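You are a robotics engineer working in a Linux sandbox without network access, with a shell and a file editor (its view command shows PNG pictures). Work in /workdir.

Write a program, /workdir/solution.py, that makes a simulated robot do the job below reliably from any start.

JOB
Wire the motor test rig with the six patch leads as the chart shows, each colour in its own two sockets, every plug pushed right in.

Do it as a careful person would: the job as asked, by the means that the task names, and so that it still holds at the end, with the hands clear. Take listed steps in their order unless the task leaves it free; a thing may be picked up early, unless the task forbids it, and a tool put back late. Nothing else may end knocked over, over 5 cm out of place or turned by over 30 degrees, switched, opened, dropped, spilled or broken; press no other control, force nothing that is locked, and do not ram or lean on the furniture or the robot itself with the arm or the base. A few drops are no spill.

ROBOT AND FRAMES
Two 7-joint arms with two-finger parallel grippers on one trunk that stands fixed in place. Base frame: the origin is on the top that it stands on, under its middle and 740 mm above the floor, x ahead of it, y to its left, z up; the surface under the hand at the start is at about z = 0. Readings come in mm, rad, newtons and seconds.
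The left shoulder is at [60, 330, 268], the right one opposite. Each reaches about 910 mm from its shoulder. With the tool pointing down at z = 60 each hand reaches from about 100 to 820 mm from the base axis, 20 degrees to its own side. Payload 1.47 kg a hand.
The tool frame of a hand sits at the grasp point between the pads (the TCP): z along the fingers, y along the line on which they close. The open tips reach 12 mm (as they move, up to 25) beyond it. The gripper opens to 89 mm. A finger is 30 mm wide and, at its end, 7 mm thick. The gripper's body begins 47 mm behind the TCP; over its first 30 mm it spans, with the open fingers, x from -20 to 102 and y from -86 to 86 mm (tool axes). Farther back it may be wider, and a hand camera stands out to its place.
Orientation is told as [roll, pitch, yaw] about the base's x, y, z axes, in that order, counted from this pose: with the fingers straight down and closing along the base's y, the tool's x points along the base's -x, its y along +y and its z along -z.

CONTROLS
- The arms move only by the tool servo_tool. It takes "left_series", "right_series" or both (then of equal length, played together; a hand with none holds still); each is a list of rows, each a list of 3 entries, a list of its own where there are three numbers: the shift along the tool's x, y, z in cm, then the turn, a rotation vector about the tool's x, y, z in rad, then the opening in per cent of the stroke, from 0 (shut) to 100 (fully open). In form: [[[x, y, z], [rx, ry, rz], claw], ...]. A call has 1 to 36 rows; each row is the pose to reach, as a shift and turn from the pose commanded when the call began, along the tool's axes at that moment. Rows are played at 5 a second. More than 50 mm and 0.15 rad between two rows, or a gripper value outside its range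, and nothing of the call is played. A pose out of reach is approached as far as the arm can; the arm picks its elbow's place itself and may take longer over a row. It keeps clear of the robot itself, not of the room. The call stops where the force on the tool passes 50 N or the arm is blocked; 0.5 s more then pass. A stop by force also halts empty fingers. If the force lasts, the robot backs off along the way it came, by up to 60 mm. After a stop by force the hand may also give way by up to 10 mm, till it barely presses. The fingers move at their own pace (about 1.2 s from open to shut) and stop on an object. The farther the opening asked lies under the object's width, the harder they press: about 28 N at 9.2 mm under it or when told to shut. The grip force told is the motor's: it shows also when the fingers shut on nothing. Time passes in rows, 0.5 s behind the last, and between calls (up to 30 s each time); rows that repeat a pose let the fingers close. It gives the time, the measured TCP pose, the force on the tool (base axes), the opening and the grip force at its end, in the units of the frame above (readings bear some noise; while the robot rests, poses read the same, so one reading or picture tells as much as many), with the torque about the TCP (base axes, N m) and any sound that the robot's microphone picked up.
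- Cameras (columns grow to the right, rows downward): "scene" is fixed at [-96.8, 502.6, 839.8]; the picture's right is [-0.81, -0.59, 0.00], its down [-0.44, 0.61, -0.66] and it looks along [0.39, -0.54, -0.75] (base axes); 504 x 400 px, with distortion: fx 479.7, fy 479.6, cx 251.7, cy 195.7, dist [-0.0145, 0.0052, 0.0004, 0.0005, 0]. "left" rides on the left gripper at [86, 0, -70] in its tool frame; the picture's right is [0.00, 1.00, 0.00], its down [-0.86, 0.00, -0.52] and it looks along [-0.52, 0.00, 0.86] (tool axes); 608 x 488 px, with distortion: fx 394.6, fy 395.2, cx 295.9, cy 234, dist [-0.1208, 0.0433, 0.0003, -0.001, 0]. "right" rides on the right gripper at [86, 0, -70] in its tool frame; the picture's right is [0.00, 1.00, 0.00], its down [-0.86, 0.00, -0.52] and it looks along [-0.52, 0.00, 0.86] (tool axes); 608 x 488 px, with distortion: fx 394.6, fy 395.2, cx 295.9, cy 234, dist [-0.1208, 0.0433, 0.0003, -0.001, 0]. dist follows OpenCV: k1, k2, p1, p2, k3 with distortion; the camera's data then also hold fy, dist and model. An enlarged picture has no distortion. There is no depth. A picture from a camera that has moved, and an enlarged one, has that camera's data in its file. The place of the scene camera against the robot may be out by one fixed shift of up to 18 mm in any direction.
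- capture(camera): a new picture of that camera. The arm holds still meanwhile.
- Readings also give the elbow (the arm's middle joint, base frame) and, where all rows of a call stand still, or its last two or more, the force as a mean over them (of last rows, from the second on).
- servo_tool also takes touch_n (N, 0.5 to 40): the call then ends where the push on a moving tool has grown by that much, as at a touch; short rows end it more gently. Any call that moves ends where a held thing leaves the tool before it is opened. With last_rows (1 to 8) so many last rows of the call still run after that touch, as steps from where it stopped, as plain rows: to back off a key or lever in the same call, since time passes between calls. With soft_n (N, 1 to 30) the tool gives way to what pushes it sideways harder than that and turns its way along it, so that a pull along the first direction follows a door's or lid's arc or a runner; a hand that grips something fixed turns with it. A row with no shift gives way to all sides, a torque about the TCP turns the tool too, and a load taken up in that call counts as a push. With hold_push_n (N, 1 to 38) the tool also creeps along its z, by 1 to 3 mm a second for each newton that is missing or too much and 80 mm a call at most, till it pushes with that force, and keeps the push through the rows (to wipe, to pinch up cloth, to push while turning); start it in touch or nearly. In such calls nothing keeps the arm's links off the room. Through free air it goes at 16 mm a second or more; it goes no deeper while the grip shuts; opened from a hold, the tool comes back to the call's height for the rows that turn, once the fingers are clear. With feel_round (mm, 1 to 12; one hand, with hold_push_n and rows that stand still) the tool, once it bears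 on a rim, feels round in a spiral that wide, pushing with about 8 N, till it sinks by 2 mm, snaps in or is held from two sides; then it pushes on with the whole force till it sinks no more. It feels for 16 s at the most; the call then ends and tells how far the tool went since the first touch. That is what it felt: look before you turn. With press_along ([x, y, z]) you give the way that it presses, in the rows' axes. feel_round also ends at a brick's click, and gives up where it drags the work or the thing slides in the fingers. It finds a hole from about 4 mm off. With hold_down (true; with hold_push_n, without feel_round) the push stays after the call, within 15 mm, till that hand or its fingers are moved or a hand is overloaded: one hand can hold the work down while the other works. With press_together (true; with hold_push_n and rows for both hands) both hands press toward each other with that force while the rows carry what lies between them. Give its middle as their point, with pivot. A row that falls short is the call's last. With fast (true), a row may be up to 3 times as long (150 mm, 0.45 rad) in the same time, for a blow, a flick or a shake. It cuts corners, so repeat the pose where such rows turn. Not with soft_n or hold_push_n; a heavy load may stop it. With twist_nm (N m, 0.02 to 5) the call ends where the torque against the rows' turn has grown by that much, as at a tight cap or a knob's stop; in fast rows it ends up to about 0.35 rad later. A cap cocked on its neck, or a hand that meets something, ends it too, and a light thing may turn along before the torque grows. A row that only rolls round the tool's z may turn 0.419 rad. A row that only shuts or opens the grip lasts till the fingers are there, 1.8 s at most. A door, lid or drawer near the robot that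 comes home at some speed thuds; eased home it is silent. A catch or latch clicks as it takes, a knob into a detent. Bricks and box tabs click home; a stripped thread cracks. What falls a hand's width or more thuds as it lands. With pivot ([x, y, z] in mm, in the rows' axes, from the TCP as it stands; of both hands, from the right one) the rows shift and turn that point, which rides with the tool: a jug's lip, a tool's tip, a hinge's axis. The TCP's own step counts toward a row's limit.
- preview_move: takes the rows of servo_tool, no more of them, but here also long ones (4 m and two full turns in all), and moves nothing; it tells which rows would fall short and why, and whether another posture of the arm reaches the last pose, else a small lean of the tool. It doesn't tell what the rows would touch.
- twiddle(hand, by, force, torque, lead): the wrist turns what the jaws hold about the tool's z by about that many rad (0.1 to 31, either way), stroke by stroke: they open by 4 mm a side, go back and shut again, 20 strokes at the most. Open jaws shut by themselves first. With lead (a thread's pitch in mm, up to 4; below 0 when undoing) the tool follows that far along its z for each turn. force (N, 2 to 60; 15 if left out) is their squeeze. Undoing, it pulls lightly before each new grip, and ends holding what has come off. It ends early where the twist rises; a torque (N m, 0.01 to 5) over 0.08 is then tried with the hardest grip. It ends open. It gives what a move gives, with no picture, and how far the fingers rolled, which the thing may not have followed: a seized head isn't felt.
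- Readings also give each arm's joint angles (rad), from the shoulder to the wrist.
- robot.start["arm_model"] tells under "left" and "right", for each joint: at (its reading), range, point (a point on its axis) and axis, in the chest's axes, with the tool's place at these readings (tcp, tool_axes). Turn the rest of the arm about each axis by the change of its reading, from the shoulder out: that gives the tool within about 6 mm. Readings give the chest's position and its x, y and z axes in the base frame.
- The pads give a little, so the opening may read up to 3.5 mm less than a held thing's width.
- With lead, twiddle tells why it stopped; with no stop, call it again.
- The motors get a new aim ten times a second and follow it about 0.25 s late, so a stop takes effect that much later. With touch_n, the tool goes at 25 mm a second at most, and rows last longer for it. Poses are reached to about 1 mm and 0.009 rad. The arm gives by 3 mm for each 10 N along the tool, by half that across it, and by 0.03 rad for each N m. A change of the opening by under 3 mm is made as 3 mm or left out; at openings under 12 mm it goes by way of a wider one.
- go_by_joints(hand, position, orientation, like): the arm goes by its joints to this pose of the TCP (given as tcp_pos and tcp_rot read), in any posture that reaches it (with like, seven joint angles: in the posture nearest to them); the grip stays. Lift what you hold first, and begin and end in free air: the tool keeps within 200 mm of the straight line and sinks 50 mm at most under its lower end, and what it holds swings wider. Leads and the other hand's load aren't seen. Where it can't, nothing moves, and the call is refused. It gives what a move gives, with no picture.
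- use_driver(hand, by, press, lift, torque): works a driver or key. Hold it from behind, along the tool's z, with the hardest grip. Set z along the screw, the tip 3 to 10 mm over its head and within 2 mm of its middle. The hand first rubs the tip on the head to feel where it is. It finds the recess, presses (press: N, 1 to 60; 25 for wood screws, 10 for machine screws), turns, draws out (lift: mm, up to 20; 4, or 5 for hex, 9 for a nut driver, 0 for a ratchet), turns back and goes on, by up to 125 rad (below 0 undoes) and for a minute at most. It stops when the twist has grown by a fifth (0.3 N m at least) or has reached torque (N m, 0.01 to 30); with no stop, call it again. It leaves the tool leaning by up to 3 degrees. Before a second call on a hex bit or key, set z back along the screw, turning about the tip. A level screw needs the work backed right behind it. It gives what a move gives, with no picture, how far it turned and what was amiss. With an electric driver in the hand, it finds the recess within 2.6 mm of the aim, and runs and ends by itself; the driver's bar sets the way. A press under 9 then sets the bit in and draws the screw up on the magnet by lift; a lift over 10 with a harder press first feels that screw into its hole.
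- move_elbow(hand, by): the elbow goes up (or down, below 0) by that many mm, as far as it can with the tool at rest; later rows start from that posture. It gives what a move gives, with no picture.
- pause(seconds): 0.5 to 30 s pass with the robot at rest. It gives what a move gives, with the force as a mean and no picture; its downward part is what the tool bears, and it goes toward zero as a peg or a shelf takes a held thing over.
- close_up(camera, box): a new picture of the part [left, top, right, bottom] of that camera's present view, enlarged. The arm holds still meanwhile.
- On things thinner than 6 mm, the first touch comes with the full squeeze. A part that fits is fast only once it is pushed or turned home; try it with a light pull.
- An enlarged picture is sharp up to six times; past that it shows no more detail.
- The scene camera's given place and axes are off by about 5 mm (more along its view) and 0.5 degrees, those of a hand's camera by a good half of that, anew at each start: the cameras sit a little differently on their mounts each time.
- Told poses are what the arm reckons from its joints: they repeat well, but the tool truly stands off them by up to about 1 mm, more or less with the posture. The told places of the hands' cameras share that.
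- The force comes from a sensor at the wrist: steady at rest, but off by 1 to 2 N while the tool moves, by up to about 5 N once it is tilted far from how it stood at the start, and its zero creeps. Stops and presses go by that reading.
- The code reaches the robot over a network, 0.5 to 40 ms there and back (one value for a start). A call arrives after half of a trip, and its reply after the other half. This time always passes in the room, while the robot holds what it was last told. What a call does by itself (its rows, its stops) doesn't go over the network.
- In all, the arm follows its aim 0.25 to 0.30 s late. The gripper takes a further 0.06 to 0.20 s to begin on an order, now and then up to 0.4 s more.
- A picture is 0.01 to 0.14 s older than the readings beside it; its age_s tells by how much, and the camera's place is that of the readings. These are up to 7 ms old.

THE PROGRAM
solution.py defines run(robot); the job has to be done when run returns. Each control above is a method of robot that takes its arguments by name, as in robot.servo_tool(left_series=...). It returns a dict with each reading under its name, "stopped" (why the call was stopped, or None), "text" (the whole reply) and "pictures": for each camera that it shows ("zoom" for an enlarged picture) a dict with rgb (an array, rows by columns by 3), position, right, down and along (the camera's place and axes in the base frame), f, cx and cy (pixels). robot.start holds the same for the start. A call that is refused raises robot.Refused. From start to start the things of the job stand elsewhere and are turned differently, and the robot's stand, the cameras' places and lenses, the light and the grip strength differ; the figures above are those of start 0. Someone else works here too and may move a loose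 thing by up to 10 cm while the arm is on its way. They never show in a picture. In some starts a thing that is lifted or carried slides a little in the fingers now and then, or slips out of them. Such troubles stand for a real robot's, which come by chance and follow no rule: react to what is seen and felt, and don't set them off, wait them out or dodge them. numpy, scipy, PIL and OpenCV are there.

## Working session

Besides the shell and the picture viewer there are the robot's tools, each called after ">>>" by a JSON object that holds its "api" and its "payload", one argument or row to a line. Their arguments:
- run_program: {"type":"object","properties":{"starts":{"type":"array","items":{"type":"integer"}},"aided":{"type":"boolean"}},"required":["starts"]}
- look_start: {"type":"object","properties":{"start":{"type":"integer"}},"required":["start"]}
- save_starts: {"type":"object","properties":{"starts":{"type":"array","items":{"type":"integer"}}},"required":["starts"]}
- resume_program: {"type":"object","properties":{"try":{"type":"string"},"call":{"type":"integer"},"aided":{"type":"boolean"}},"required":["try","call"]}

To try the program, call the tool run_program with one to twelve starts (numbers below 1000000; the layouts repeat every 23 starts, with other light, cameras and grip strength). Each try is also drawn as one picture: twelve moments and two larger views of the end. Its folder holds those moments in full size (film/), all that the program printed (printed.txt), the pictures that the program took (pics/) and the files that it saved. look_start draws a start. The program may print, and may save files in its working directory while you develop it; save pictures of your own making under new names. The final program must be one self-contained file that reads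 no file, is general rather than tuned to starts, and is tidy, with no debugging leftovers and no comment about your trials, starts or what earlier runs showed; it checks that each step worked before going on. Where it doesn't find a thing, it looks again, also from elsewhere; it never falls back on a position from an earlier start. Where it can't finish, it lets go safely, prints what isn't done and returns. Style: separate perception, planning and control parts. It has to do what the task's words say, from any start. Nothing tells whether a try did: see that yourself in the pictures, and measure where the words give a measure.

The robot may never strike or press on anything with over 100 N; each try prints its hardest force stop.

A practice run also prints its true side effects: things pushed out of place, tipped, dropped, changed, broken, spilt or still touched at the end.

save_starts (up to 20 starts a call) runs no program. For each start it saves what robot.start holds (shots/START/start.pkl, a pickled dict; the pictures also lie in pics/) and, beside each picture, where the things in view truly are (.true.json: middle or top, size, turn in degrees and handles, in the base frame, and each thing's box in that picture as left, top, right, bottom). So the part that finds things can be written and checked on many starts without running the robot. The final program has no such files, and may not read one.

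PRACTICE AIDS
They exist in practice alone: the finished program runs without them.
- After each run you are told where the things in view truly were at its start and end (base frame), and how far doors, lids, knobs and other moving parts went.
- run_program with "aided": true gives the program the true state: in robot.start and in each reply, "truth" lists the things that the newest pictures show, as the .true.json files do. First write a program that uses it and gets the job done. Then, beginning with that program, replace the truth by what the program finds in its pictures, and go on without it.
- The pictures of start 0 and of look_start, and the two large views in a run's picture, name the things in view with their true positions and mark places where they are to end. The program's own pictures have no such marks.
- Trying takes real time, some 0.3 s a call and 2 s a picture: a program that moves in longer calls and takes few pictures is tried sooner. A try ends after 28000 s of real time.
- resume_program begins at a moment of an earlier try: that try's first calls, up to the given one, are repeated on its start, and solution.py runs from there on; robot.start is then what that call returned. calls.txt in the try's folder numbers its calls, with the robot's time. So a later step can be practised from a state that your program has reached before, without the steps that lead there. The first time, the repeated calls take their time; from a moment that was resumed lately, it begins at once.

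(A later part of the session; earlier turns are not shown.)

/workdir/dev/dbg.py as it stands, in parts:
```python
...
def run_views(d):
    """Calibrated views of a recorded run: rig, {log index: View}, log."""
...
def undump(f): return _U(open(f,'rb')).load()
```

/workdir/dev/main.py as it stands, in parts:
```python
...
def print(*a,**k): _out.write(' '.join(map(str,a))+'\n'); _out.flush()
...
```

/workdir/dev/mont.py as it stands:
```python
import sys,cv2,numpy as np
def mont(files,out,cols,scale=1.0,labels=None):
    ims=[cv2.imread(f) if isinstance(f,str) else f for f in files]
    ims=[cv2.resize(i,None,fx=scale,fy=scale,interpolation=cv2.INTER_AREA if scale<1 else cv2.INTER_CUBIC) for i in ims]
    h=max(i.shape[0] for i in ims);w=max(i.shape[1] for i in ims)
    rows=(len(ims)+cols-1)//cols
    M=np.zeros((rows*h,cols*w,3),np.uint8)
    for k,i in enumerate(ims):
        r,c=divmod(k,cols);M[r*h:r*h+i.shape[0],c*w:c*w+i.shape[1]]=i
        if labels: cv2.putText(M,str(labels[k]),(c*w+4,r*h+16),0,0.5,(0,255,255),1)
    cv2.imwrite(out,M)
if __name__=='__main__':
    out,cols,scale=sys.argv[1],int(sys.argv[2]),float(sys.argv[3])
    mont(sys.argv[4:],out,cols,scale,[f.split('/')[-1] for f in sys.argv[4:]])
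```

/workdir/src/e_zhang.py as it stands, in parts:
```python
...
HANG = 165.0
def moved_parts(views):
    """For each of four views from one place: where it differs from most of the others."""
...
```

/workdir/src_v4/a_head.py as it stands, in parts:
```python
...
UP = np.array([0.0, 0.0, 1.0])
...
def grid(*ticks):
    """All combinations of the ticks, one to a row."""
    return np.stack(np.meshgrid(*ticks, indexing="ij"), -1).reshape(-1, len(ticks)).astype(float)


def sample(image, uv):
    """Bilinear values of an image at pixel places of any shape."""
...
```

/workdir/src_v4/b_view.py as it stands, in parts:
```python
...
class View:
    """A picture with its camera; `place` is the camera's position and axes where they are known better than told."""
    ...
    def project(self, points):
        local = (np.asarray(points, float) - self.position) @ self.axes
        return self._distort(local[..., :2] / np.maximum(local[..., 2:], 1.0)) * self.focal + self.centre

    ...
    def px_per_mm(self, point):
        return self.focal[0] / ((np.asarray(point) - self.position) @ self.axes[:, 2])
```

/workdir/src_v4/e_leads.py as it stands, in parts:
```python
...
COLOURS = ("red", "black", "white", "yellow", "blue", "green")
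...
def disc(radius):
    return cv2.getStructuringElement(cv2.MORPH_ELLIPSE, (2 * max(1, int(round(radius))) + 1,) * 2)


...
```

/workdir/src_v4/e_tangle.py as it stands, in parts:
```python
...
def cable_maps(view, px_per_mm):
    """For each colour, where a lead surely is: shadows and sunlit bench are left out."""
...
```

View /workdir/view/a.png

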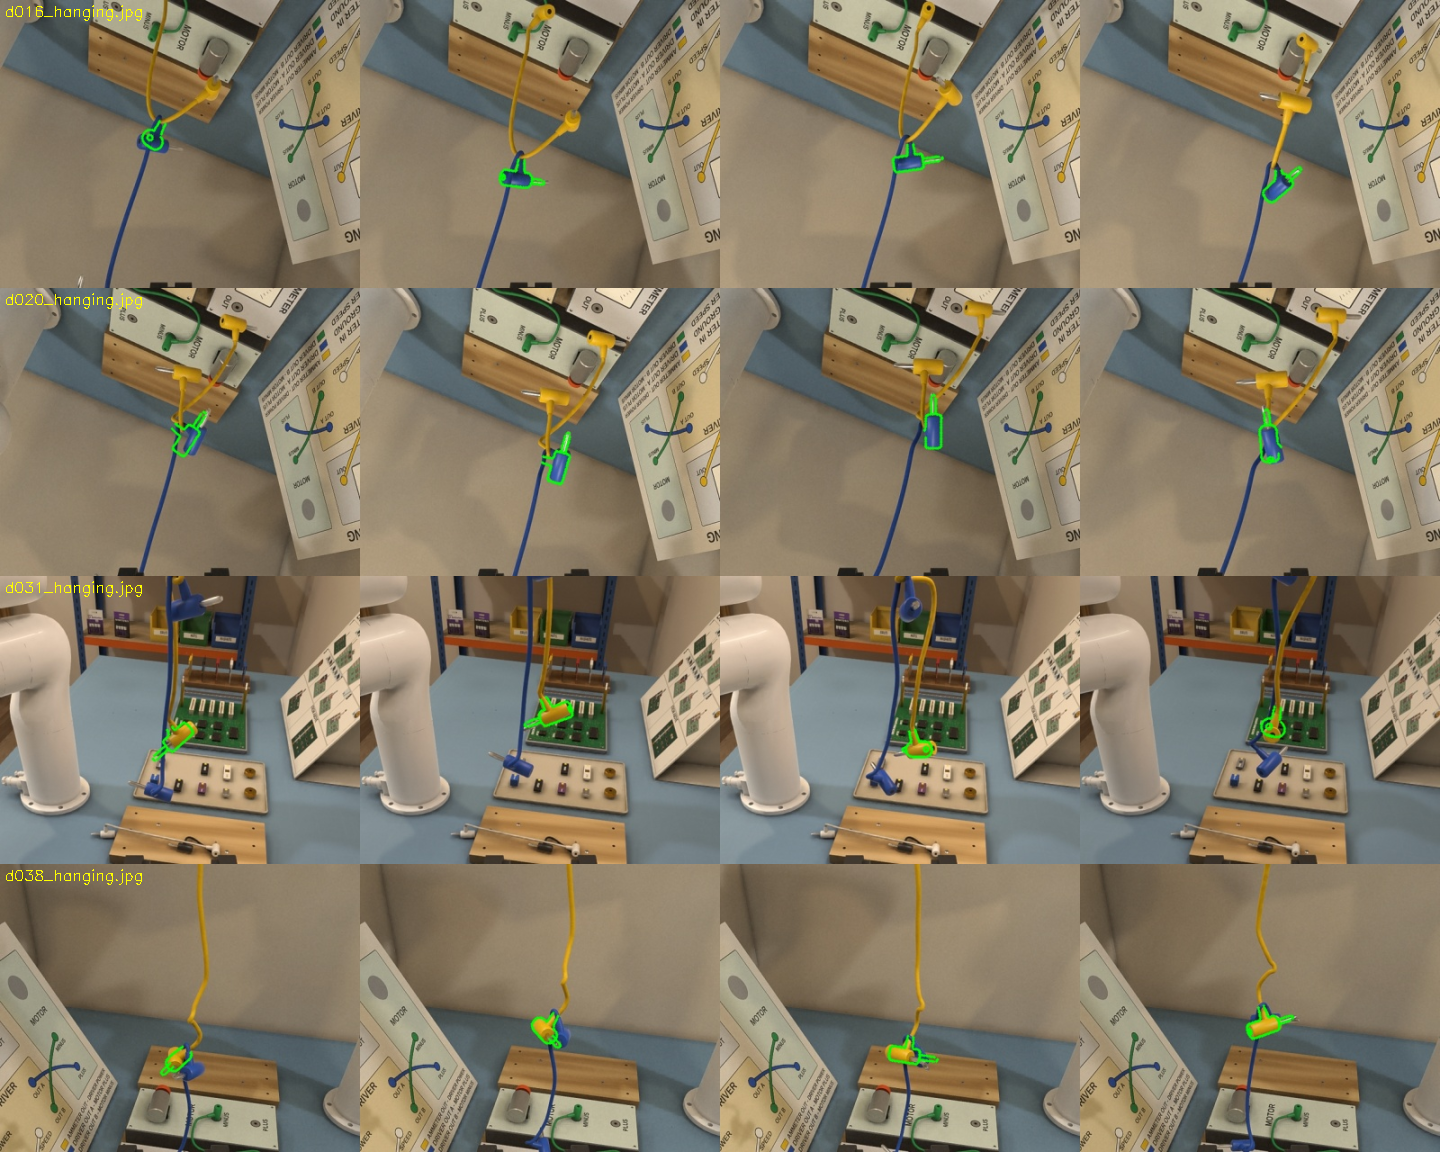

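```bash
cd /workdir; cat src/b_view.py | sed -n 1,58p; ls runs/038_start49/hanging*.pkl | head -3; ls -d runs/03[4-8]_*/ | wc -l; ls runs/034_start3/hanging*.pkl | wc -l; cat runs/03[5-8]_*/dbg.txt | grep -c "] hanging"; grep "] hanging" runs/034_start3/dbg.txt | cut -c1-120 | head -30
```

```text
# ======================================================================
# Perception: pictures
# ======================================================================

def told_place(picture):
    axes = np.column_stack([picture["right"], picture["down"], picture["along"]])
    return np.asarray(picture["position"], float), Rotation.from_matrix(axes).as_matrix()


class View:
    """A picture with its camera; `place` is the camera's position and axes where they are known better than told."""

    def __init__(self, picture, place=None):
        self.rgb = picture["rgb"]
        self.size = np.array(self.rgb.shape[1::-1])
        self.focal = np.array([picture["f"], picture.get("fy", picture["f"])])
        self.centre = np.array([picture["cx"], picture["cy"]])
        self.dist = picture.get("dist")
        self.position, self.axes = place or told_place(picture)

    def moved(self, spin, shift):
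        """The view as if its camera had been moved, along with what it shows."""
        view = copy.copy(self)
        view.position, view.axes = spin @ self.position + shift, spin @ self.axes
        return view

    def _distort(self, xy):
        if self.dist is None:
            return xy
        k1, k2, p1, p2, k3 = self.dist
        x, y = xy[..., 0], xy[..., 1]
        r2 = np.minimum(x * x + y * y, 2.0)
        gain = 1 + r2 * (k1 + r2 * (k2 + r2 * k3))
        return np.stack([x * gain + 2 * p1 * x * y + p2 * (r2 + 2 * x * x),
                         y * gain + p1 * (r2 + 2 * y * y) + 2 * p2 * x * y], -1)

    def project(self, points):
        local = (np.asarray(points, float) - self.position) @ self.axes
        return self._distort(local[..., :2] / np.maximum(local[..., 2:], 1.0)) * self.focal + self.centre

    def rays(self, uv):
        seen = (np.asarray(uv, float) - self.centre) / self.focal
        xy = seen.copy()
        for _ in range(0 if self.dist is None else 8):
            xy += seen - self._distort(xy)
        return unit(lifted(xy, 1.0) @ self.axes.T)

    def on_plane(self, uv, z):
        rays = self.rays(uv)
        return self.position + rays * ((z - self.position[2]) / rays[..., 2])[..., None]

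    def contains(self, uv, margin=0.0):
        return np.all((uv >= margin) & (uv <= self.size - 1 - margin), -1)

    def px_per_mm(self, point):
        return self.focal[0] / ((np.asarray(point) - self.position) @ self.axes[:, 2])

runs/038_start49/hanging0122.pkl
runs/038_start49/hanging0272.pkl
runs/038_start49/hanging0421.pkl
40
11
321
[110 177s] hanging red [ -19.   16. -155.] d003 at [ 32.3  98.9 295.2] tilt 80 boot 80 score 0.74
[225 342s] hanging blue [  26.    6. -112.] d008 at [ 75.4  64.3 328.1] tilt 70 boot -66 score 0.56
[256 399s] hanging blue [   7.  -17. -113.] d010 at [  2.4  13.6 325.8] tilt 64 boot -59 score 0.48
[370 640s] hanging blue [  20.   28. -106.] d016 at [ 13.6  74.8 321.3] tilt 109 boot 67 score 0.29
[390 678s] hanging blue [  24.  -20. -107.] d017 at [ 61.9   6.2 320.3] tilt 117 boot 52 score 0.45
[426 742s] hanging blue [ -24.   -9. -105.] d019 at [ 16.6  19.8 322. ] tilt 121 boot 47 score 0.56
[461 803s] hanging blue [  -1.  -24. -104.] d021 at [ 42.3   0.7 320.1] tilt 65 boot 49 score 0.33
[482 841s] hanging blue [  17.   18. -105.] d022 at [ 11.  66. 322.] tilt 119 boot 49 score 0.46
[601 1047s] hanging blue [  33.   18. -117.] d029 at [ 65.   88.4 318.5] tilt 105 boot 48 score 0.51
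[812 1336s] hanging yellow [  10.  -40. -150.] d040 at [ 16.2  34.3 290.8] tilt 106 boot 62 score 0.69
[926 1532s] hanging yellow [   7.    2. -142.] d046 at [ 47.4  68.4 298.4] tilt 101 boot 72 score 0.60
```

```bash
cd /workdir; grep -n "def hanging_grasps" -A32 src/i_grasp.py; grep -n "^def \|^class " src/a_head.py; grep -n "def pose_with" -A6 src/a_head.py;  grep -n "def lean_and_twist" -A10 src/a_head.py; grep -n "def drawn_back" -A5 src/*.py; grep -n "AIR_OPENING\|^OPENING\|FINGER_END *[,=]" src/i_grasp.py | head; grep -n "lead" src/g_arm.py
```

```text
118:def hanging_grasps(plug, cable):
119-    """Poses of the tool for taking a plug that hangs by its cable, coming in along the fingers; with their costs."""
120-    poses, contact, boot_gap, costs = body_grasps(plug, np.radians(np.arange(0, 360, 15)), AIR_OPENING)
121-    costs += (np.maximum(15 - contact, 0) / 4.5) ** 2 + 0.5 * np.maximum(2.5 - boot_gap, 0)
122-    points = in_tool(poses, cable[1:])
123-    x, y, z = points[..., 0], np.abs(points[..., 1]), points[..., 2]
124-    shutting = finger_gaps(points, CABLE_RADIUS, 2 * BODY_RADIUS, AIR_OPENING)
125-    sweeping = np.min([corner_distance(np.maximum(x0 - x, x - x1), np.maximum(y0 - y, y - y1), z - z1)
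126-                       for x0, x1, y0, y1, _, z1 in hand_boxes(AIR_OPENING) if y1 > 0], 0) - CABLE_RADIUS
127-    wanted = 3.0 + 0.08 * np.linalg.norm(cable[1:] - plug.origin, axis=1)
128-    costs += 0.25 * np.maximum(3 - shutting, 0) + 2.5 * (np.maximum(1 - sweeping / wanted, 0) ** 2).max(1)
129-    upward = np.maximum(frames_of(poses)[:, 2, 2] + 0.2, 0)
130-    return varied_best(poses, costs + 4.0 * upward ** 2, 24)
131-
132-
133-def pinch_places(clutter, colour, plug):
134-    """The likeliest places on and near a plug by which its lead can merely be lifted: (point, heading, width, cost)."""
135-    places = [(plug.boot_end + 2 * plug.boot, heading(plug.boot), 2 * CABLE_RADIUS, 4.0 + 3.0 * (plug.score < SURE_SCORE))]
136-    if plug.score > SURE_SCORE:
137-        ways = heading(plug.pin) + np.pi / 4 * np.arange(4 if abs(plug.pin[2]) > 0.8 else 1)
138-        places += [(plug.origin - 9 * plug.pin, way, 2 * BODY_RADIUS, 2.0) for way in ways]
139-        if plug.pin[2] > -0.5:
140-            places += [(plug.tip - 8 * plug.pin, way, 2 * PIN_RADIUS, 3.5) for way in ways]
141-    points = clutter.points[colour]
142-    points = points[segment_distance(points, plug.top, plug.tip) > 17]
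143-    for point in points[np.unique(np.round(points[:, :2] / 5), axis=0, return_index=True)[1]]:
144-        near = points[np.linalg.norm((points - point)[:, :2], axis=1) < 7]
145-        if len(near) > 12:
146-            _, spreads, axes = np.linalg.svd((near - near.mean(0))[:, :2], full_matrices=False)
147-            cost = 4.5 + np.linalg.norm(near.mean(0) - plug.boot_end) / 25 + 3 * spreads[1] / spreads[0]
148-            places.append((near.mean(0), heading(axes[0]), 2 * CABLE_RADIUS, cost))
149-    kept = []
150-    for place in sorted(places, key=lambda place: place[3]):
22:def other_hand(hand):
26:def unit(v):
31:def turn(rotvec):
35:def turn_between(a, b):
40:def frames_of(poses):
46:def pose_of(position, frame):
51:def lean_and_twist(poses):
58:def carried(poses, points):
63:def motion(before, after):
69:def moved_poses(poses, spin, shift):
73:def pose_with(point, place, angles):
79:def shifted(pose, shift):
83:def raised(pose, height):
87:def drawn_back(pose, distance):
91:def straight_route(start, goal, step, least=1):
100:def heading(v):
104:def level(angle):
108:def wrap(angle):
112:def lifted(xy, z):
117:def grid(*ticks):
122:def sample(image, uv):
132:def corner_distance(a, b, c):
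73:def pose_with(point, place, angles):
74-    """The pose of these angles that brings a point of the tool to a place."""
75-    place, angles = np.broadcast_arrays(np.asarray(place, float), np.asarray(angles, float))
76-    return np.concatenate([place - frames_of(np.concatenate([place, angles], -1)) @ point, angles], -1)
77-
78-
79-def shifted(pose, shift):
51:def lean_and_twist(poses):
52-    """How the tool is turned from upright: by a twist about the vertical, and then by a lean, a rotation vector."""
53-    frames = frames_of(poses)
54-    leans = unit(np.cross(-UP, frames[..., 2])) * np.arccos(np.clip(-frames[..., 2, 2:], -1, 1))
55-    return leans, heading((turn(-leans) @ frames @ TOOL_DOWN)[..., 0])
56-
57-
58-def carried(poses, points):
59-    """Where points that are given in the tool's axes are at each pose."""
60-    return np.asarray(points, float) @ frames_of(poses).swapaxes(-1, -2) + np.asarray(poses)[..., None, :3]
61-
src/a_head.py:87:def drawn_back(pose, distance):
src/a_head.py-88-    return shifted(pose, -np.asarray(distance, float)[..., None] * frames_of(pose)[..., 2])
src/a_head.py-89-
src/a_head.py-90-
src/a_head.py-91-def straight_route(start, goal, step, least=1):
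src/a_head.py-92-    """At least so many evenly spaced poses after `start` up to `goal`, along a straight line and the shortest turn."""
8:OPENING, AIR_OPENING, CABLE_OPENING = 18.0, 25.0, 12.5
9:FINGER_END, PAD_INSET = 24.8, 1.0
120:    poses, contact, boot_gap, costs = body_grasps(plug, np.radians(np.arange(0, 360, 15)), AIR_OPENING)
124:    shutting = finger_gaps(points, CABLE_RADIUS, 2 * BODY_RADIUS, AIR_OPENING)
126:                       for x0, x1, y0, y1, _, z1 in hand_boxes(AIR_OPENING) if y1 > 0], 0) - CABLE_RADIUS
144:        self.lead = None  # the room taken by a lead that hangs from a hand: two ends and a radius
172:        """Whether a point is one where a lead can lie, with neither the chart nor the robot's stand before it."""
180:        """Least clearance of each posture; the leads, and the hand against the furniture, count only if asked.
188:        if with_hand and self.lead:
189:            fixed = np.minimum(fixed, segment_distance(centres, *self.lead[:2]) - self.lead[2])
```

```bash
cd /workdir; cat > dev/pas.py <<'EOF'
from dbg import *
import re
def hangings(d):
    rig,view,log=run_views(d); ins={}
    for line in open(d+'/dbg.txt'):
        m=re.match(r'\[(\d+) \d+s\] IN (\w+)',line)
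        if m: ins[m[2]]=ins.get(m[2],0)+1
        m=re.match(r'\[(\d+) \d+s\] hanging (\w+) \[(.*?)\] (d\d+).*score ([\d.]+)',line)
        if not m: continue
        i=int(m[1]); colour,places,anchor=undump(f'{d}/hanging{i:04d}.pkl')
        idx=[k for k in range(i+1) if log[k][0]=='close_up'][-4:]
        views=[view(k) for k in idx]
        for v,(p,a) in zip(views,places): v.position,v.axes=p,a
        yield m[4],colour,views,anchor,anchor+np.array(m[3].split(),float),[c for c in COLOURS if c!=colour and ins.get(c,0)<2],float(m[5])
if __name__=='__main__':
    out=[]
    for d in sys.argv[1:]:
        for tag,colour,views,anchor,middle,loose,score in hangings(d):
            moved=moved_parts(views); near=anchor-HANG*UP
            masks={}
            for v,m in zip(views,moved):
                s=v.px_per_mm(near); maps=cable_maps(v,s)
                for c in loose: masks.setdefault(c,[]).append(cv2.resize((255*m*maps[c]).astype(np.uint8),None,fx=0.5,fy=0.5,interpolation=cv2.INTER_AREA))
                v.rgb=None
            out.append((d.split('/')[-1],tag,colour,[v.__dict__ for v in views],anchor,middle,masks,score))
    import zlib
    open(f'/tmp/pas_{os.getpid()}.z','wb').write(zlib.compress(pickle.dumps(out),1))
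EOF
cd dev; rm -f /tmp/pas_*.z; export OMP_NUM_THREADS=1 OPENBLAS_NUM_THREADS=1; time (python3 pas.py ../runs/038_start* ../runs/034_start3 & python3 pas.py ../runs/037_start* ../runs/036_start*; wait); ls -la /tmp/pas_*
```

```text
-rw-r--r-- 1 agent agent 15487859 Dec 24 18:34 /tmp/pas_11459.zTraceback (most recent call last):
  File "/workdir/dev/pas.py", line 18, in <module>
    for tag,colour,views,anchor,middle,loose,score in hangings(d):
                                                      ~~~~~~~~^^^
  File "/workdir/dev/pas.py", line 4, in hangings
    rig,view,log=run_views(d); ins={}
                 ~~~~~~~~~^^^
  File "/workdir/dev/dbg.py", line 26, in run_views
    log=load_run(d); K={h:Kinematics(log[0][2],h) for h in HANDS}; q={}; at={}
  File "/workdir/dev/dbg.py", line 14, in load_run
    log=pickle.load(open(d+'/log.pkl','rb')); files=sorted((f for f in glob.glob(d+'/pics/*.png') if not f.split('/')[-1].startswith('000_')),key=lambda f:int(f.split('/')[-1].split('_')[0]))
                    ~~~~^^^^^^^^^^^^^^^^^^^
FileNotFoundError: [Errno 2] No such file or directory: '../runs/036_start5/log.pkl'

real	3m34.450s
user	5m37.579s
sys	0m23.674s
```

```bash
cd /workdir/dev; export OMP_NUM_THREADS=1 OPENBLAS_NUM_THREADS=1; (python3 pas.py ../runs/037_start* > /tmp/pas.log 2>&1 &) ; cat > pas2.py <<'EOF'
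from dbg import *
import zlib
data=[e for f in glob.glob('/tmp/pas_*.z') for e in pickle.loads(zlib.decompress(open(f,'rb').read()))]
rows=[]
for run,tag,colour,vs,anchor,middle,masks,score in data:
    views=[]
    for d in vs:
        v=View.__new__(View); v.__dict__.update(d); views.append(v)
    pts=middle+grid(*[np.arange(-70,71,3.5)]*2,np.arange(-80,81,5))
    best=(0,None,0,0,0)
    for c,ms in masks.items():
        votes=[]; area=[]
        for v,m in zip(views,ms):
            s=v.px_per_mm(middle)/2; m=m.astype(np.float32)/255
            m=cv2.dilate(cv2.erode(m,disc(0.7*s)),disc(7*s))
            votes.append(sample(m,v.project(pts)/2))
        vol=(np.min(votes,0)>0.5); layers=vol.reshape(-1,33).any(0)
        if vol.sum()>best[0]: best=(vol.sum(),c,layers.sum(),''.join('#' if l else '.' for l in layers))
    rows.append((best[0],run,tag,colour,score,*best[1:]))
rows.sort(key=lambda r:-r[0])
for r in rows[:60]: print(*r)
print(len(rows)); print([ (r[1],r[2],r[0]) for r in rows[60:] if r[1] in('038_start49','034_start3')])
EOF
time python3 pas2.py
```

```text
5327 038_start64 d016 green 0.58 white 25 #########################........
5289 038_start62 d023 yellow 0.65 white 30 ##############################...
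3207 034_start3 d016 blue 0.29 white 32 .################################
2847 038_start56 d017 yellow 0.64 white 23 .....#######################.....
2407 038_start49 d034 yellow 0.35 white 29 #############################....
1871 034_start3 d022 blue 0.46 white 32 ########################.########
913 034_start3 d021 blue 0.33 white 18 ..##################.............
802 038_start56 d035 black 0.64 white 18 .......########........##########
770 038_start47 d006 green 0.57 white 22 ######################...........
710 038_start49 d018 blue 0.53 yellow 11 ###########......................
695 034_start3 d019 blue 0.56 yellow 22 ...........######################
656 034_start3 d017 blue 0.45 yellow 18 ...........#######....###########
653 038_start49 d025 blue 0.4 white 23 ############..###########........
635 034_start3 d029 blue 0.51 white 21 ...........##############.#######
612 038_start57 d024 yellow 0.6 white 11 ###########......................
601 038_start49 d030 yellow 0.4 blue 32 ###############.#################
594 038_start49 d044 yellow 0.28 white 22 #...#..####################......
590 038_start60 d049 black 0.72 white 20 ####################.............
588 038_start49 d078 blue 0.69 yellow 26 .......##########################
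586 038_start62 d012 blue 0.71 white 28 ########################....##.##
578 038_start49 d020 blue 0.44 yellow 9 #########........................
564 038_start49 d074 blue 0.31 yellow 18 ##################...............
555 038_start49 d075 blue 0.32 yellow 17 #################................
537 038_start49 d024 blue 0.37 yellow 11 ###########......................
529 038_start49 d026 blue 0.4 yellow 12 ############.....................
501 038_start61 d008 blue 0.61 white 19 ###################..............
500 038_start49 d031 yellow 0.43 blue 23 ############..........###########
499 034_start3 d010 blue 0.48 white 22 ##################...........####
474 038_start56 d016 yellow 0.66 white 17 #################................
416 038_start55 d012 blue 0.56 white 13 ..............#############......
411 038_start49 d064 blue 0.72 yellow 17 ................#################
410 038_start49 d066 blue 0.65 yellow 14 ##############...................
405 038_start49 d076 blue 0.46 yellow 17 #########.########...............
393 038_start49 d072 blue 0.54 yellow 16 ################.................
388 038_start49 d042 yellow 0.36 blue 15 ###############..................
361 038_start49 d035 yellow 0.47 blue 15 ########.#######.................
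346 038_start49 d037 yellow 0.4 white 14 ##############...................
345 038_start50 d017 green 0.63 white 16 ...################..............
344 038_start49 d022 blue 0.45 yellow 10 ##########.......................
321 038_start56 d025 green 0.63 white 19 .###################.............
303 034_start3 d008 blue 0.56 white 17 ..##.#########.####............##
292 038_start64 d021 yellow 0.62 white 12 ########..####...................
289 038_start60 d035 blue 0.72 white 18 ......##################.........
286 038_start64 d002 black 0.72 white 20 .......####################......
281 038_start60 d003 yellow 0.7 white 13 ........#############............
251 038_start60 d051 black 0.63 white 12 ....###.########.#...............
245 038_start49 d016 blue 0.56 yellow 10 ##########.......................
241 038_start50 d028 yellow 0.65 white 22 ...##...####################.....
238 038_start49 d043 yellow 0.34 blue 11 ....###########..................
219 038_start62 d014 blue 0.62 white 9 ........########...#.............
211 038_start49 d033 yellow 0.34 blue 8 .............########............
184 034_start3 d046 yellow 0.6 white 12 ...............###########.....#.
183 038_start47 d021 yellow 0.61 white 17 #############.##...##............
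182 038_start49 d040 yellow 0.56 blue 12 ....############.................
177 038_start51 d020 yellow 0.59 white 19 .........###################.....
157 038_start49 d038 yellow 0.45 blue 9 .......#########.................
135 038_start62 d004 red 0.62 white 14 ...........######.....#######...#
135 034_start3 d040 yellow 0.69 white 10 ..........#####...#####..........
125 038_start61 d038 black 0.64 white 6 ......######.....................
123 038_start56 d043 black 0.65 white 6 ...........######................
161
[('038_start49', 'd009', np.int64(60)), ('038_start49', 'd047', np.int64(54)), ('038_start49', 'd003', np.int64(52)), ('034_start3', 'd003', np.int64(24)), ('038_start49', 'd056', 0), ('038_start49', 'd058', 0), ('038_start49', 'd081', 0), ('038_start49', 'd091', 0), ('038_start49', 'd103', 0), ('038_start49', 'd105', 0), ('038_start49', 'd112', 0)]
real	0m12.267s
user	0m10.188s
sys	0m0.305s
```

```bash
cd /workdir/dev; cat > pas3.py <<'EOF'
from dbg import *
import zlib
data={(e[0],e[1]):e for f in glob.glob('/tmp/pas_*.z') for e in pickle.loads(zlib.decompress(open(f,'rb').read()))}
rows=[]
for a in sys.argv[2:]:
    run,tag=a.split(':'); e=data[run,tag]
    im=cv2.imread(f'../runs/{run}/{tag}_hanging.jpg')[:,:800]
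    ms=np.hstack([cv2.resize(m,(400,320)) for m in e[6][sys.argv[1]][:2]])
    rows.append(np.hstack([im,np.dstack([ms]*3)]))
cv2.imwrite('../view/a.png',cv2.resize(np.vstack(rows),None,fx=0.75,fy=0.75,interpolation=cv2.INTER_AREA))
EOF
python3 pas3.py white 038_start64:d016 038_start62:d023 038_start56:d017 038_start47:d006 038_start57:d024
```

```text
(no output)
```

View /workdir/view/a.png

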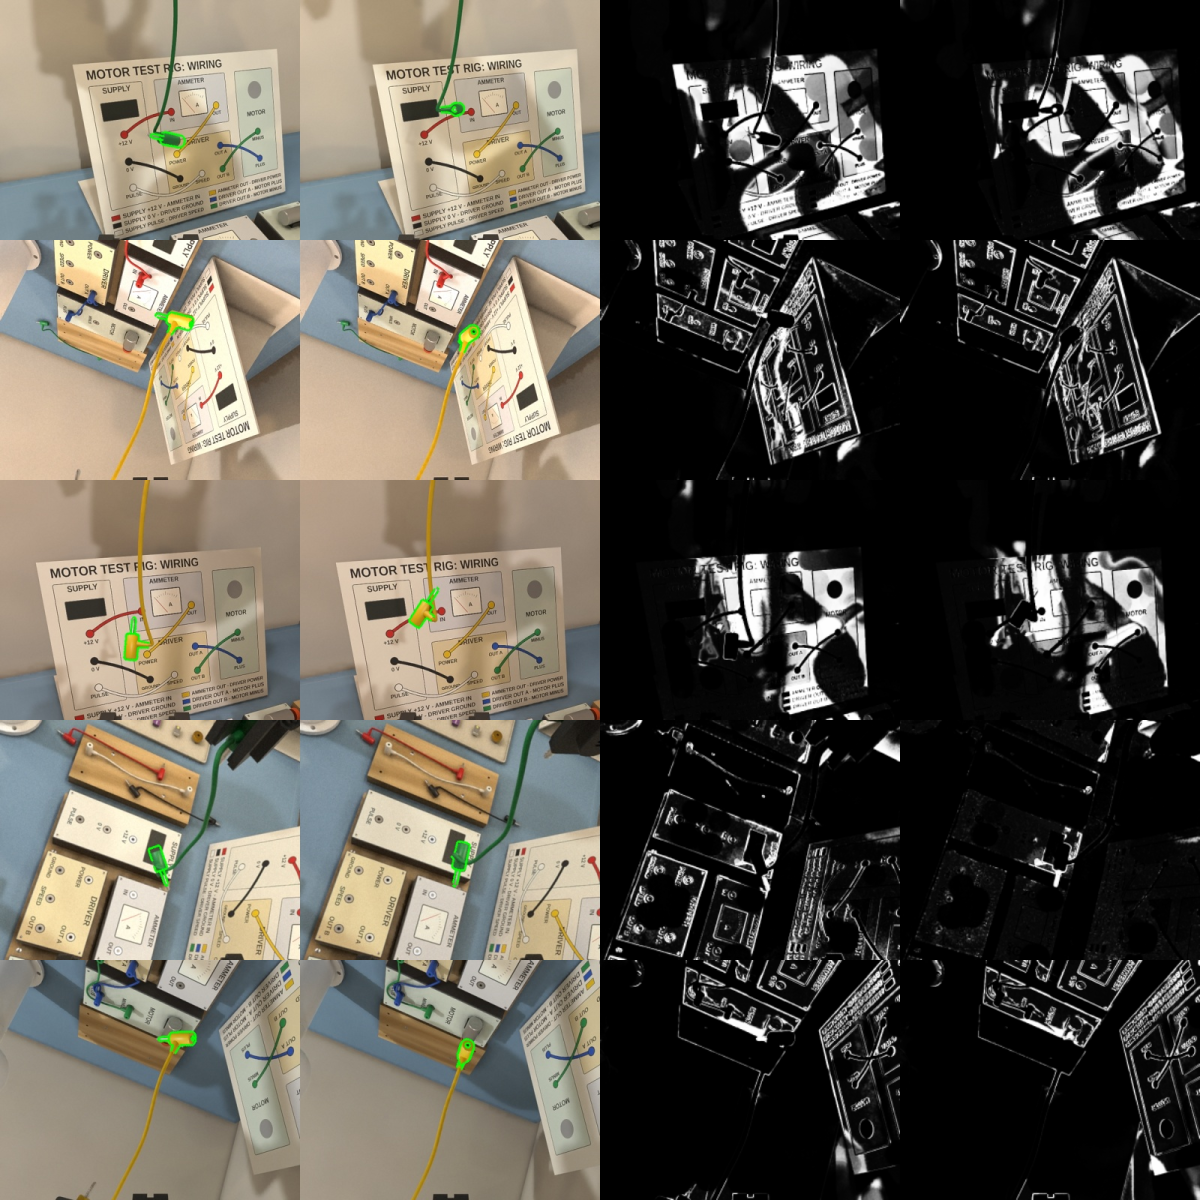

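```bash
cd /workdir/dev; sleep 45; cat /tmp/pas.log; ls /tmp/pas_*.z; cat > pas2.py <<'EOF'
from dbg import *
import zlib
data=[e for f in glob.glob('/tmp/pas_*.z') for e in pickle.loads(zlib.decompress(open(f,'rb').read()))]
rows=[]
for run,tag,colour,vs,anchor,middle,masks,score in data:
    views=[]
    for d in vs:
        v=View.__new__(View); v.__dict__.update(d); views.append(v)
    pts=middle+grid(*[np.arange(-70,71,3.5)]*2,np.arange(-80,81,5))
    for c,ms in masks.items():
        votes=[]; area=[]
        for v,m in zip(views,ms):
            s=v.px_per_mm(middle)/2; m=(m>127).astype(np.uint8)
            m=cv2.erode(m,disc(1.0*s))
            if c=='white': m=m&(1-cv2.dilate(cv2.erode(m,disc(6*s)),disc(20*s)))
            m=cv2.dilate(m,disc(7*s)).astype(np.float32)
            votes.append(sample(m,v.project(pts)/2))
        vol=(np.min(votes,0)>0.5); layers=vol.reshape(-1,33).any(0)
        rows.append((vol.sum(),run,tag,colour,score,c,layers.sum(),''.join('#' if l else '.' for l in layers)))
rows.sort(key=lambda r:-r[0])
for r in rows[:62]: print(*r)
print(len(data))
EOF
time python3 pas2.py
```

```text
/tmp/pas_11459.z
5357 038_start62 d023 yellow 0.65 white 30 ##############################...
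3346 038_start64 d016 green 0.58 white 25 #########################........
2510 034_start3 d016 blue 0.29 white 32 .################################
2378 038_start49 d034 yellow 0.35 white 29 #############################....
1576 034_start3 d022 blue 0.46 white 29 ######################....#######
1068 038_start56 d017 yellow 0.64 white 23 .....#######################.....
799 038_start56 d035 black 0.64 white 18 .......########........##########
767 038_start47 d006 green 0.57 white 22 ######################...........
735 034_start3 d016 blue 0.29 yellow 18 ...........#######....###########
712 038_start49 d018 blue 0.53 yellow 11 ###########......................
687 034_start3 d019 blue 0.56 yellow 22 ...........######################
674 038_start49 d018 blue 0.53 white 22 ######################...........
649 038_start49 d025 blue 0.4 white 24 #############.###########........
640 034_start3 d017 blue 0.45 yellow 18 ...........#######....###########
639 038_start57 d024 yellow 0.6 white 11 ###########......................
629 034_start3 d029 blue 0.51 white 21 ...........##############.#######
625 038_start62 d012 blue 0.71 white 29 #########################...##.##
593 038_start49 d030 yellow 0.4 blue 32 ###############.#################
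593 038_start49 d044 yellow 0.28 white 22 #...#..####################......
591 038_start60 d049 black 0.72 white 20 ####################.............
589 038_start49 d078 blue 0.69 yellow 26 .......##########################
574 038_start49 d020 blue 0.44 yellow 9 #########........................
561 038_start49 d074 blue 0.31 yellow 18 ##################...............
555 038_start49 d075 blue 0.32 yellow 17 #################................
533 038_start49 d024 blue 0.37 yellow 11 ###########......................
526 038_start49 d026 blue 0.4 yellow 12 ############.....................
511 038_start49 d031 yellow 0.43 blue 23 ############..........###########
502 034_start3 d010 blue 0.48 white 23 ##################..........#####
485 034_start3 d022 blue 0.46 yellow 18 ...........#######....###########
484 038_start61 d008 blue 0.61 white 19 ###################..............
474 034_start3 d029 blue 0.51 yellow 14 ...................##############
428 038_start56 d016 yellow 0.66 white 17 #################................
424 034_start3 d010 blue 0.48 yellow 11 ###########......................
423 038_start49 d066 blue 0.65 yellow 14 ##############...................
421 038_start55 d012 blue 0.56 white 13 ..............#############......
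420 038_start49 d025 blue 0.4 yellow 11 ###########......................
413 038_start49 d064 blue 0.72 yellow 17 ................#################
401 038_start49 d076 blue 0.46 yellow 17 #########.########...............
386 038_start49 d042 yellow 0.36 blue 15 ###############..................
385 038_start49 d072 blue 0.54 yellow 16 ################.................
375 034_start3 d021 blue 0.33 yellow 22 ..........########.##############
360 038_start49 d035 yellow 0.47 blue 15 ########.#######.................
350 038_start50 d017 green 0.63 white 17 ..#################..............
348 038_start49 d044 yellow 0.28 blue 14 ##############...................
343 038_start49 d022 blue 0.45 yellow 10 ##########.......................
338 038_start49 d037 yellow 0.4 white 13 #############....................
335 034_start3 d021 blue 0.33 white 13 ....#.############...............
322 038_start56 d025 green 0.63 white 19 .###################.............
307 034_start3 d008 blue 0.56 white 19 ..#################............##
292 038_start60 d035 blue 0.72 white 19 .....###################.........
286 038_start60 d003 yellow 0.7 white 13 ........#############............
281 038_start64 d002 black 0.72 white 19 ........###################......
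272 038_start49 d037 yellow 0.4 blue 15 ###############..................
256 038_start50 d028 yellow 0.65 white 22 ...##...####################.....
250 038_start60 d051 black 0.63 white 12 ....###.########.#...............
247 038_start49 d016 blue 0.56 yellow 10 ##########.......................
247 038_start49 d034 yellow 0.35 blue 9 .......#########.................
246 038_start49 d043 yellow 0.34 blue 11 ....###########..................
207 038_start49 d033 yellow 0.34 blue 8 .............########............
201 038_start49 d022 blue 0.45 white 16 ....########.########............
197 034_start3 d008 blue 0.56 yellow 10 ##########.......................
192 038_start47 d021 yellow 0.61 white 17 #############.##...##............
161
real	0m13.494s
user	0m10.231s
sys	0m0.389s
```

```bash
cd /workdir/dev; sleep 20; ls /tmp/pas_*.z; sed -i "s/for c,ms in masks.items():/for c,ms in [(c,m) for c,m in masks.items() if c!='white']:/; s/rows\[:62\]/rows[:52]/" pas2.py; python3 pas2.py | tail -32
```

```text
/tmp/pas_11459.z
375 034_start3 d021 blue 0.33 yellow 22 ..........########.##############
360 038_start49 d035 yellow 0.47 blue 15 ########.#######.................
348 038_start49 d044 yellow 0.28 blue 14 ##############...................
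343 038_start49 d022 blue 0.45 yellow 10 ##########.......................
272 038_start49 d037 yellow 0.4 blue 15 ###############..................
247 038_start49 d016 blue 0.56 yellow 10 ##########.......................
247 038_start49 d034 yellow 0.35 blue 9 .......#########.................
246 038_start49 d043 yellow 0.34 blue 11 ....###########..................
207 038_start49 d033 yellow 0.34 blue 8 .............########............
197 034_start3 d008 blue 0.56 yellow 10 ##########.......................
186 038_start49 d040 yellow 0.56 blue 12 ....############.................
151 038_start49 d038 yellow 0.45 blue 7 .........#######.................
25 038_start57 d010 blue 0.68 green 3 ..............###................
13 038_start62 d023 yellow 0.65 black 4 ...####..........................
2 038_start55 d011 blue 0.6 black 2 .................##..............
1 038_start47 d006 green 0.57 black 1 ..............#..................
0 038_start47 d004 green 0.56 red 0 .................................
0 038_start47 d004 green 0.56 black 0 .................................
0 038_start47 d004 green 0.56 yellow 0 .................................
0 038_start47 d004 green 0.56 blue 0 .................................
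0 038_start47 d006 green 0.57 red 0 .................................
0 038_start47 d006 green 0.57 yellow 0 .................................
0 038_start47 d006 green 0.57 blue 0 .................................
0 038_start47 d015 blue 0.6 red 0 .................................
0 038_start47 d015 blue 0.6 black 0 .................................
0 038_start47 d015 blue 0.6 yellow 0 .................................
0 038_start47 d017 blue 0.64 red 0 .................................
0 038_start47 d017 blue 0.64 black 0 .................................
0 038_start47 d017 blue 0.64 yellow 0 .................................
0 038_start47 d021 yellow 0.61 red 0 .................................
0 038_start47 d021 yellow 0.61 black 0 .................................
161
```

```bash
cd /workdir; cat /tmp/pas.log; (cd dev; python3 pas2.py | sed -n '27,44p'; ls /tmp/pas_*.z); sed -n '70,86p' runs/038_start49/dbg.txt | cut -c1-160; cat dev/ed.py; sed -n 1,51p src/a_station.py
```

```text
272 038_start49 d037 yellow 0.4 blue 15 ###############..................
247 038_start49 d016 blue 0.56 yellow 10 ##########.......................
247 038_start49 d034 yellow 0.35 blue 9 .......#########.................
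246 038_start49 d043 yellow 0.34 blue 11 ....###########..................
207 038_start49 d033 yellow 0.34 blue 8 .............########............
197 034_start3 d008 blue 0.56 yellow 10 ##########.......................
186 038_start49 d040 yellow 0.56 blue 12 ....############.................
170 037_start44 d010 blue 0.17 black 4 ............................####.
151 038_start49 d038 yellow 0.45 blue 7 .........#######.................
77 037_start44 d013 blue 0.16 black 4 .............................####
61 037_start25 d006 blue 0.58 black 14 .......########...######.........
53 037_start25 d013 green 0.57 black 7 ..........#######................
25 038_start57 d010 blue 0.68 green 3 ..............###................
16 037_start29 d004 red 0.65 green 3 ..................###............
13 037_start40 d014 blue 0.71 green 2 ................##...............
13 038_start62 d023 yellow 0.65 black 4 ...####..........................
6 037_start42 d016 blue 0.76 black 4 ..####...........................
4 037_start31 d007 red 0.6 black 1 ................................#
/tmp/pas_11459.z
/tmp/pas_11479.z
[450 775s] slow plan_catch 13 
[450 775s] catch 3.7 [382.36 -97.29 298.59  -1.75   1.28   0.85] slant 20 [-0.94 -0.   -0.34] 
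[458 810s] nearer [ 1.28 -1.12  0.78] 1 d019 at [ 71.4 -44.4 306.6] tilt 73 boot -66 score 0.35
[460 814s] shut 12.0 
[460 814s] descent 2.1 16 4 
Setback: the left hand fell 6 mm and 0.01 rad short: None
[466 830s] descent 2.2 16 1 
Setback: the left hand fell 6 mm and 0.01 rad short: None
[468 838s] descent 2.3 16 1 
Setback: the left hand fell 5 mm and 0.01 rad short: None
[474 852s] descent 2.2 16 1 
Setback: the left hand fell 5 mm and 0.00 rad short: None
[476 859s] descent 2.3 16 1 
[483 875s] depth 2.2 of 14.5 
[484 879s] feel 7.6 [-3.37 -2.71] [-0.7  0.7  1.6] 
[491 884s] stood 8.2 
Setback: the pin didn't go into the socket
def sub(f,a,b,n=1):
    f='/workdir/src/'+f; s=open(f).read(); assert s.count(a)>=1,(f,a); open(f,'w').write(s.replace(a,b) if n==0 else s.replace(a,b,n))
def cut(f,a,b,new=''):
    f='/workdir/src/'+f; s=open(f).read(); i=s.index(a); j=s.index(b,i) if b else len(s); open(f,'w').write(s[:i]+new+s[j:])

# ======================================================================
# The workstation, in the rig's own frame (origin on the table under the rig's middle)
# ======================================================================

PANEL_Z, RACK_Z, BOARD_Z = 42.0, 20.0, 10.0
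SOCKETS = {
    "PULSE": (-78, 154), "0 V": (-28, 154), "+12 V": (22, 154),
    "GROUND": (-82, 52), "SPEED": (-82, 0), "OUT B": (-82, -52), "POWER": (-32, 52), "OUT A": (-32, -52),
    "IN": (50, 52), "OUT": (50, -52), "PLUS": (-78, -154), "MINUS": (-18, -154),
}
SOCKET_POINTS = lifted(np.array(list(SOCKETS.values())), PANEL_Z)
RING_RADIUS = 7.5

# Blocks that stand on the table: x from, x to, y from, y to, height.
MODULES = [(-111, 111, 105, 203, PANEL_Z), (-111, -5, -79, 79, PANEL_Z),
           (14, 111, -79, 79, PANEL_Z), (-111, 111, -203, -105, PANEL_Z)]
RACKS = [(-124, 124, 242, 366, RACK_Z), (-124, 124, -366, -242, RACK_Z)]
BOARD = (-120, 120, -213, 213, BOARD_Z)
MOTOR = (53, 89, -188, -118, 78)
TRAY = (-135, 145, 408, 600, 9)
NEIGHBOURS = [(-150, 160, 600, 1500, 90), (180, 420, 530, 1500, 330), (-125, 135, 440, 600, 26)]
SURFACES = np.array(MODULES + RACKS + [BOARD, MOTOR], float)
BLOCKS = np.array(MODULES + RACKS + [BOARD, MOTOR, TRAY] + NEIGHBOURS, float)
SIDE_WALL_Y, BACK_WALL_X = -520.0, 410.0
TABLE_EDGE_X = -20.0  # in the base frame


def within(block, xy, margin=0.0):
    return ((xy[..., 0] > block[0] - margin) & (xy[..., 0] < block[1] + margin)
            & (xy[..., 1] > block[2] - margin) & (xy[..., 1] < block[3] + margin))


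class Rig:
    """Where the rig stands in the base frame."""

    def __init__(self, x, y, yaw):
        self.place = np.array([x, y, yaw], float)
        self.origin, self.axes = np.array([x, y, 0.0]), turn(yaw * UP)
        self.sockets = dict(zip(SOCKETS, self.to_base(SOCKET_POINTS)))

    def to_base(self, points):
        return np.asarray(points, float) @ self.axes.T + self.origin

    def to_local(self, points):
        return (np.asarray(points, float) - self.origin) @ self.axes

    def height(self, points, margin=0.0):
        """Height of the highest surface within `margin` of each point."""
        local = self.to_local(lifted(points, 0.0))
        return np.max([within(block, local, margin) * block[4] for block in SURFACES], 0)
```

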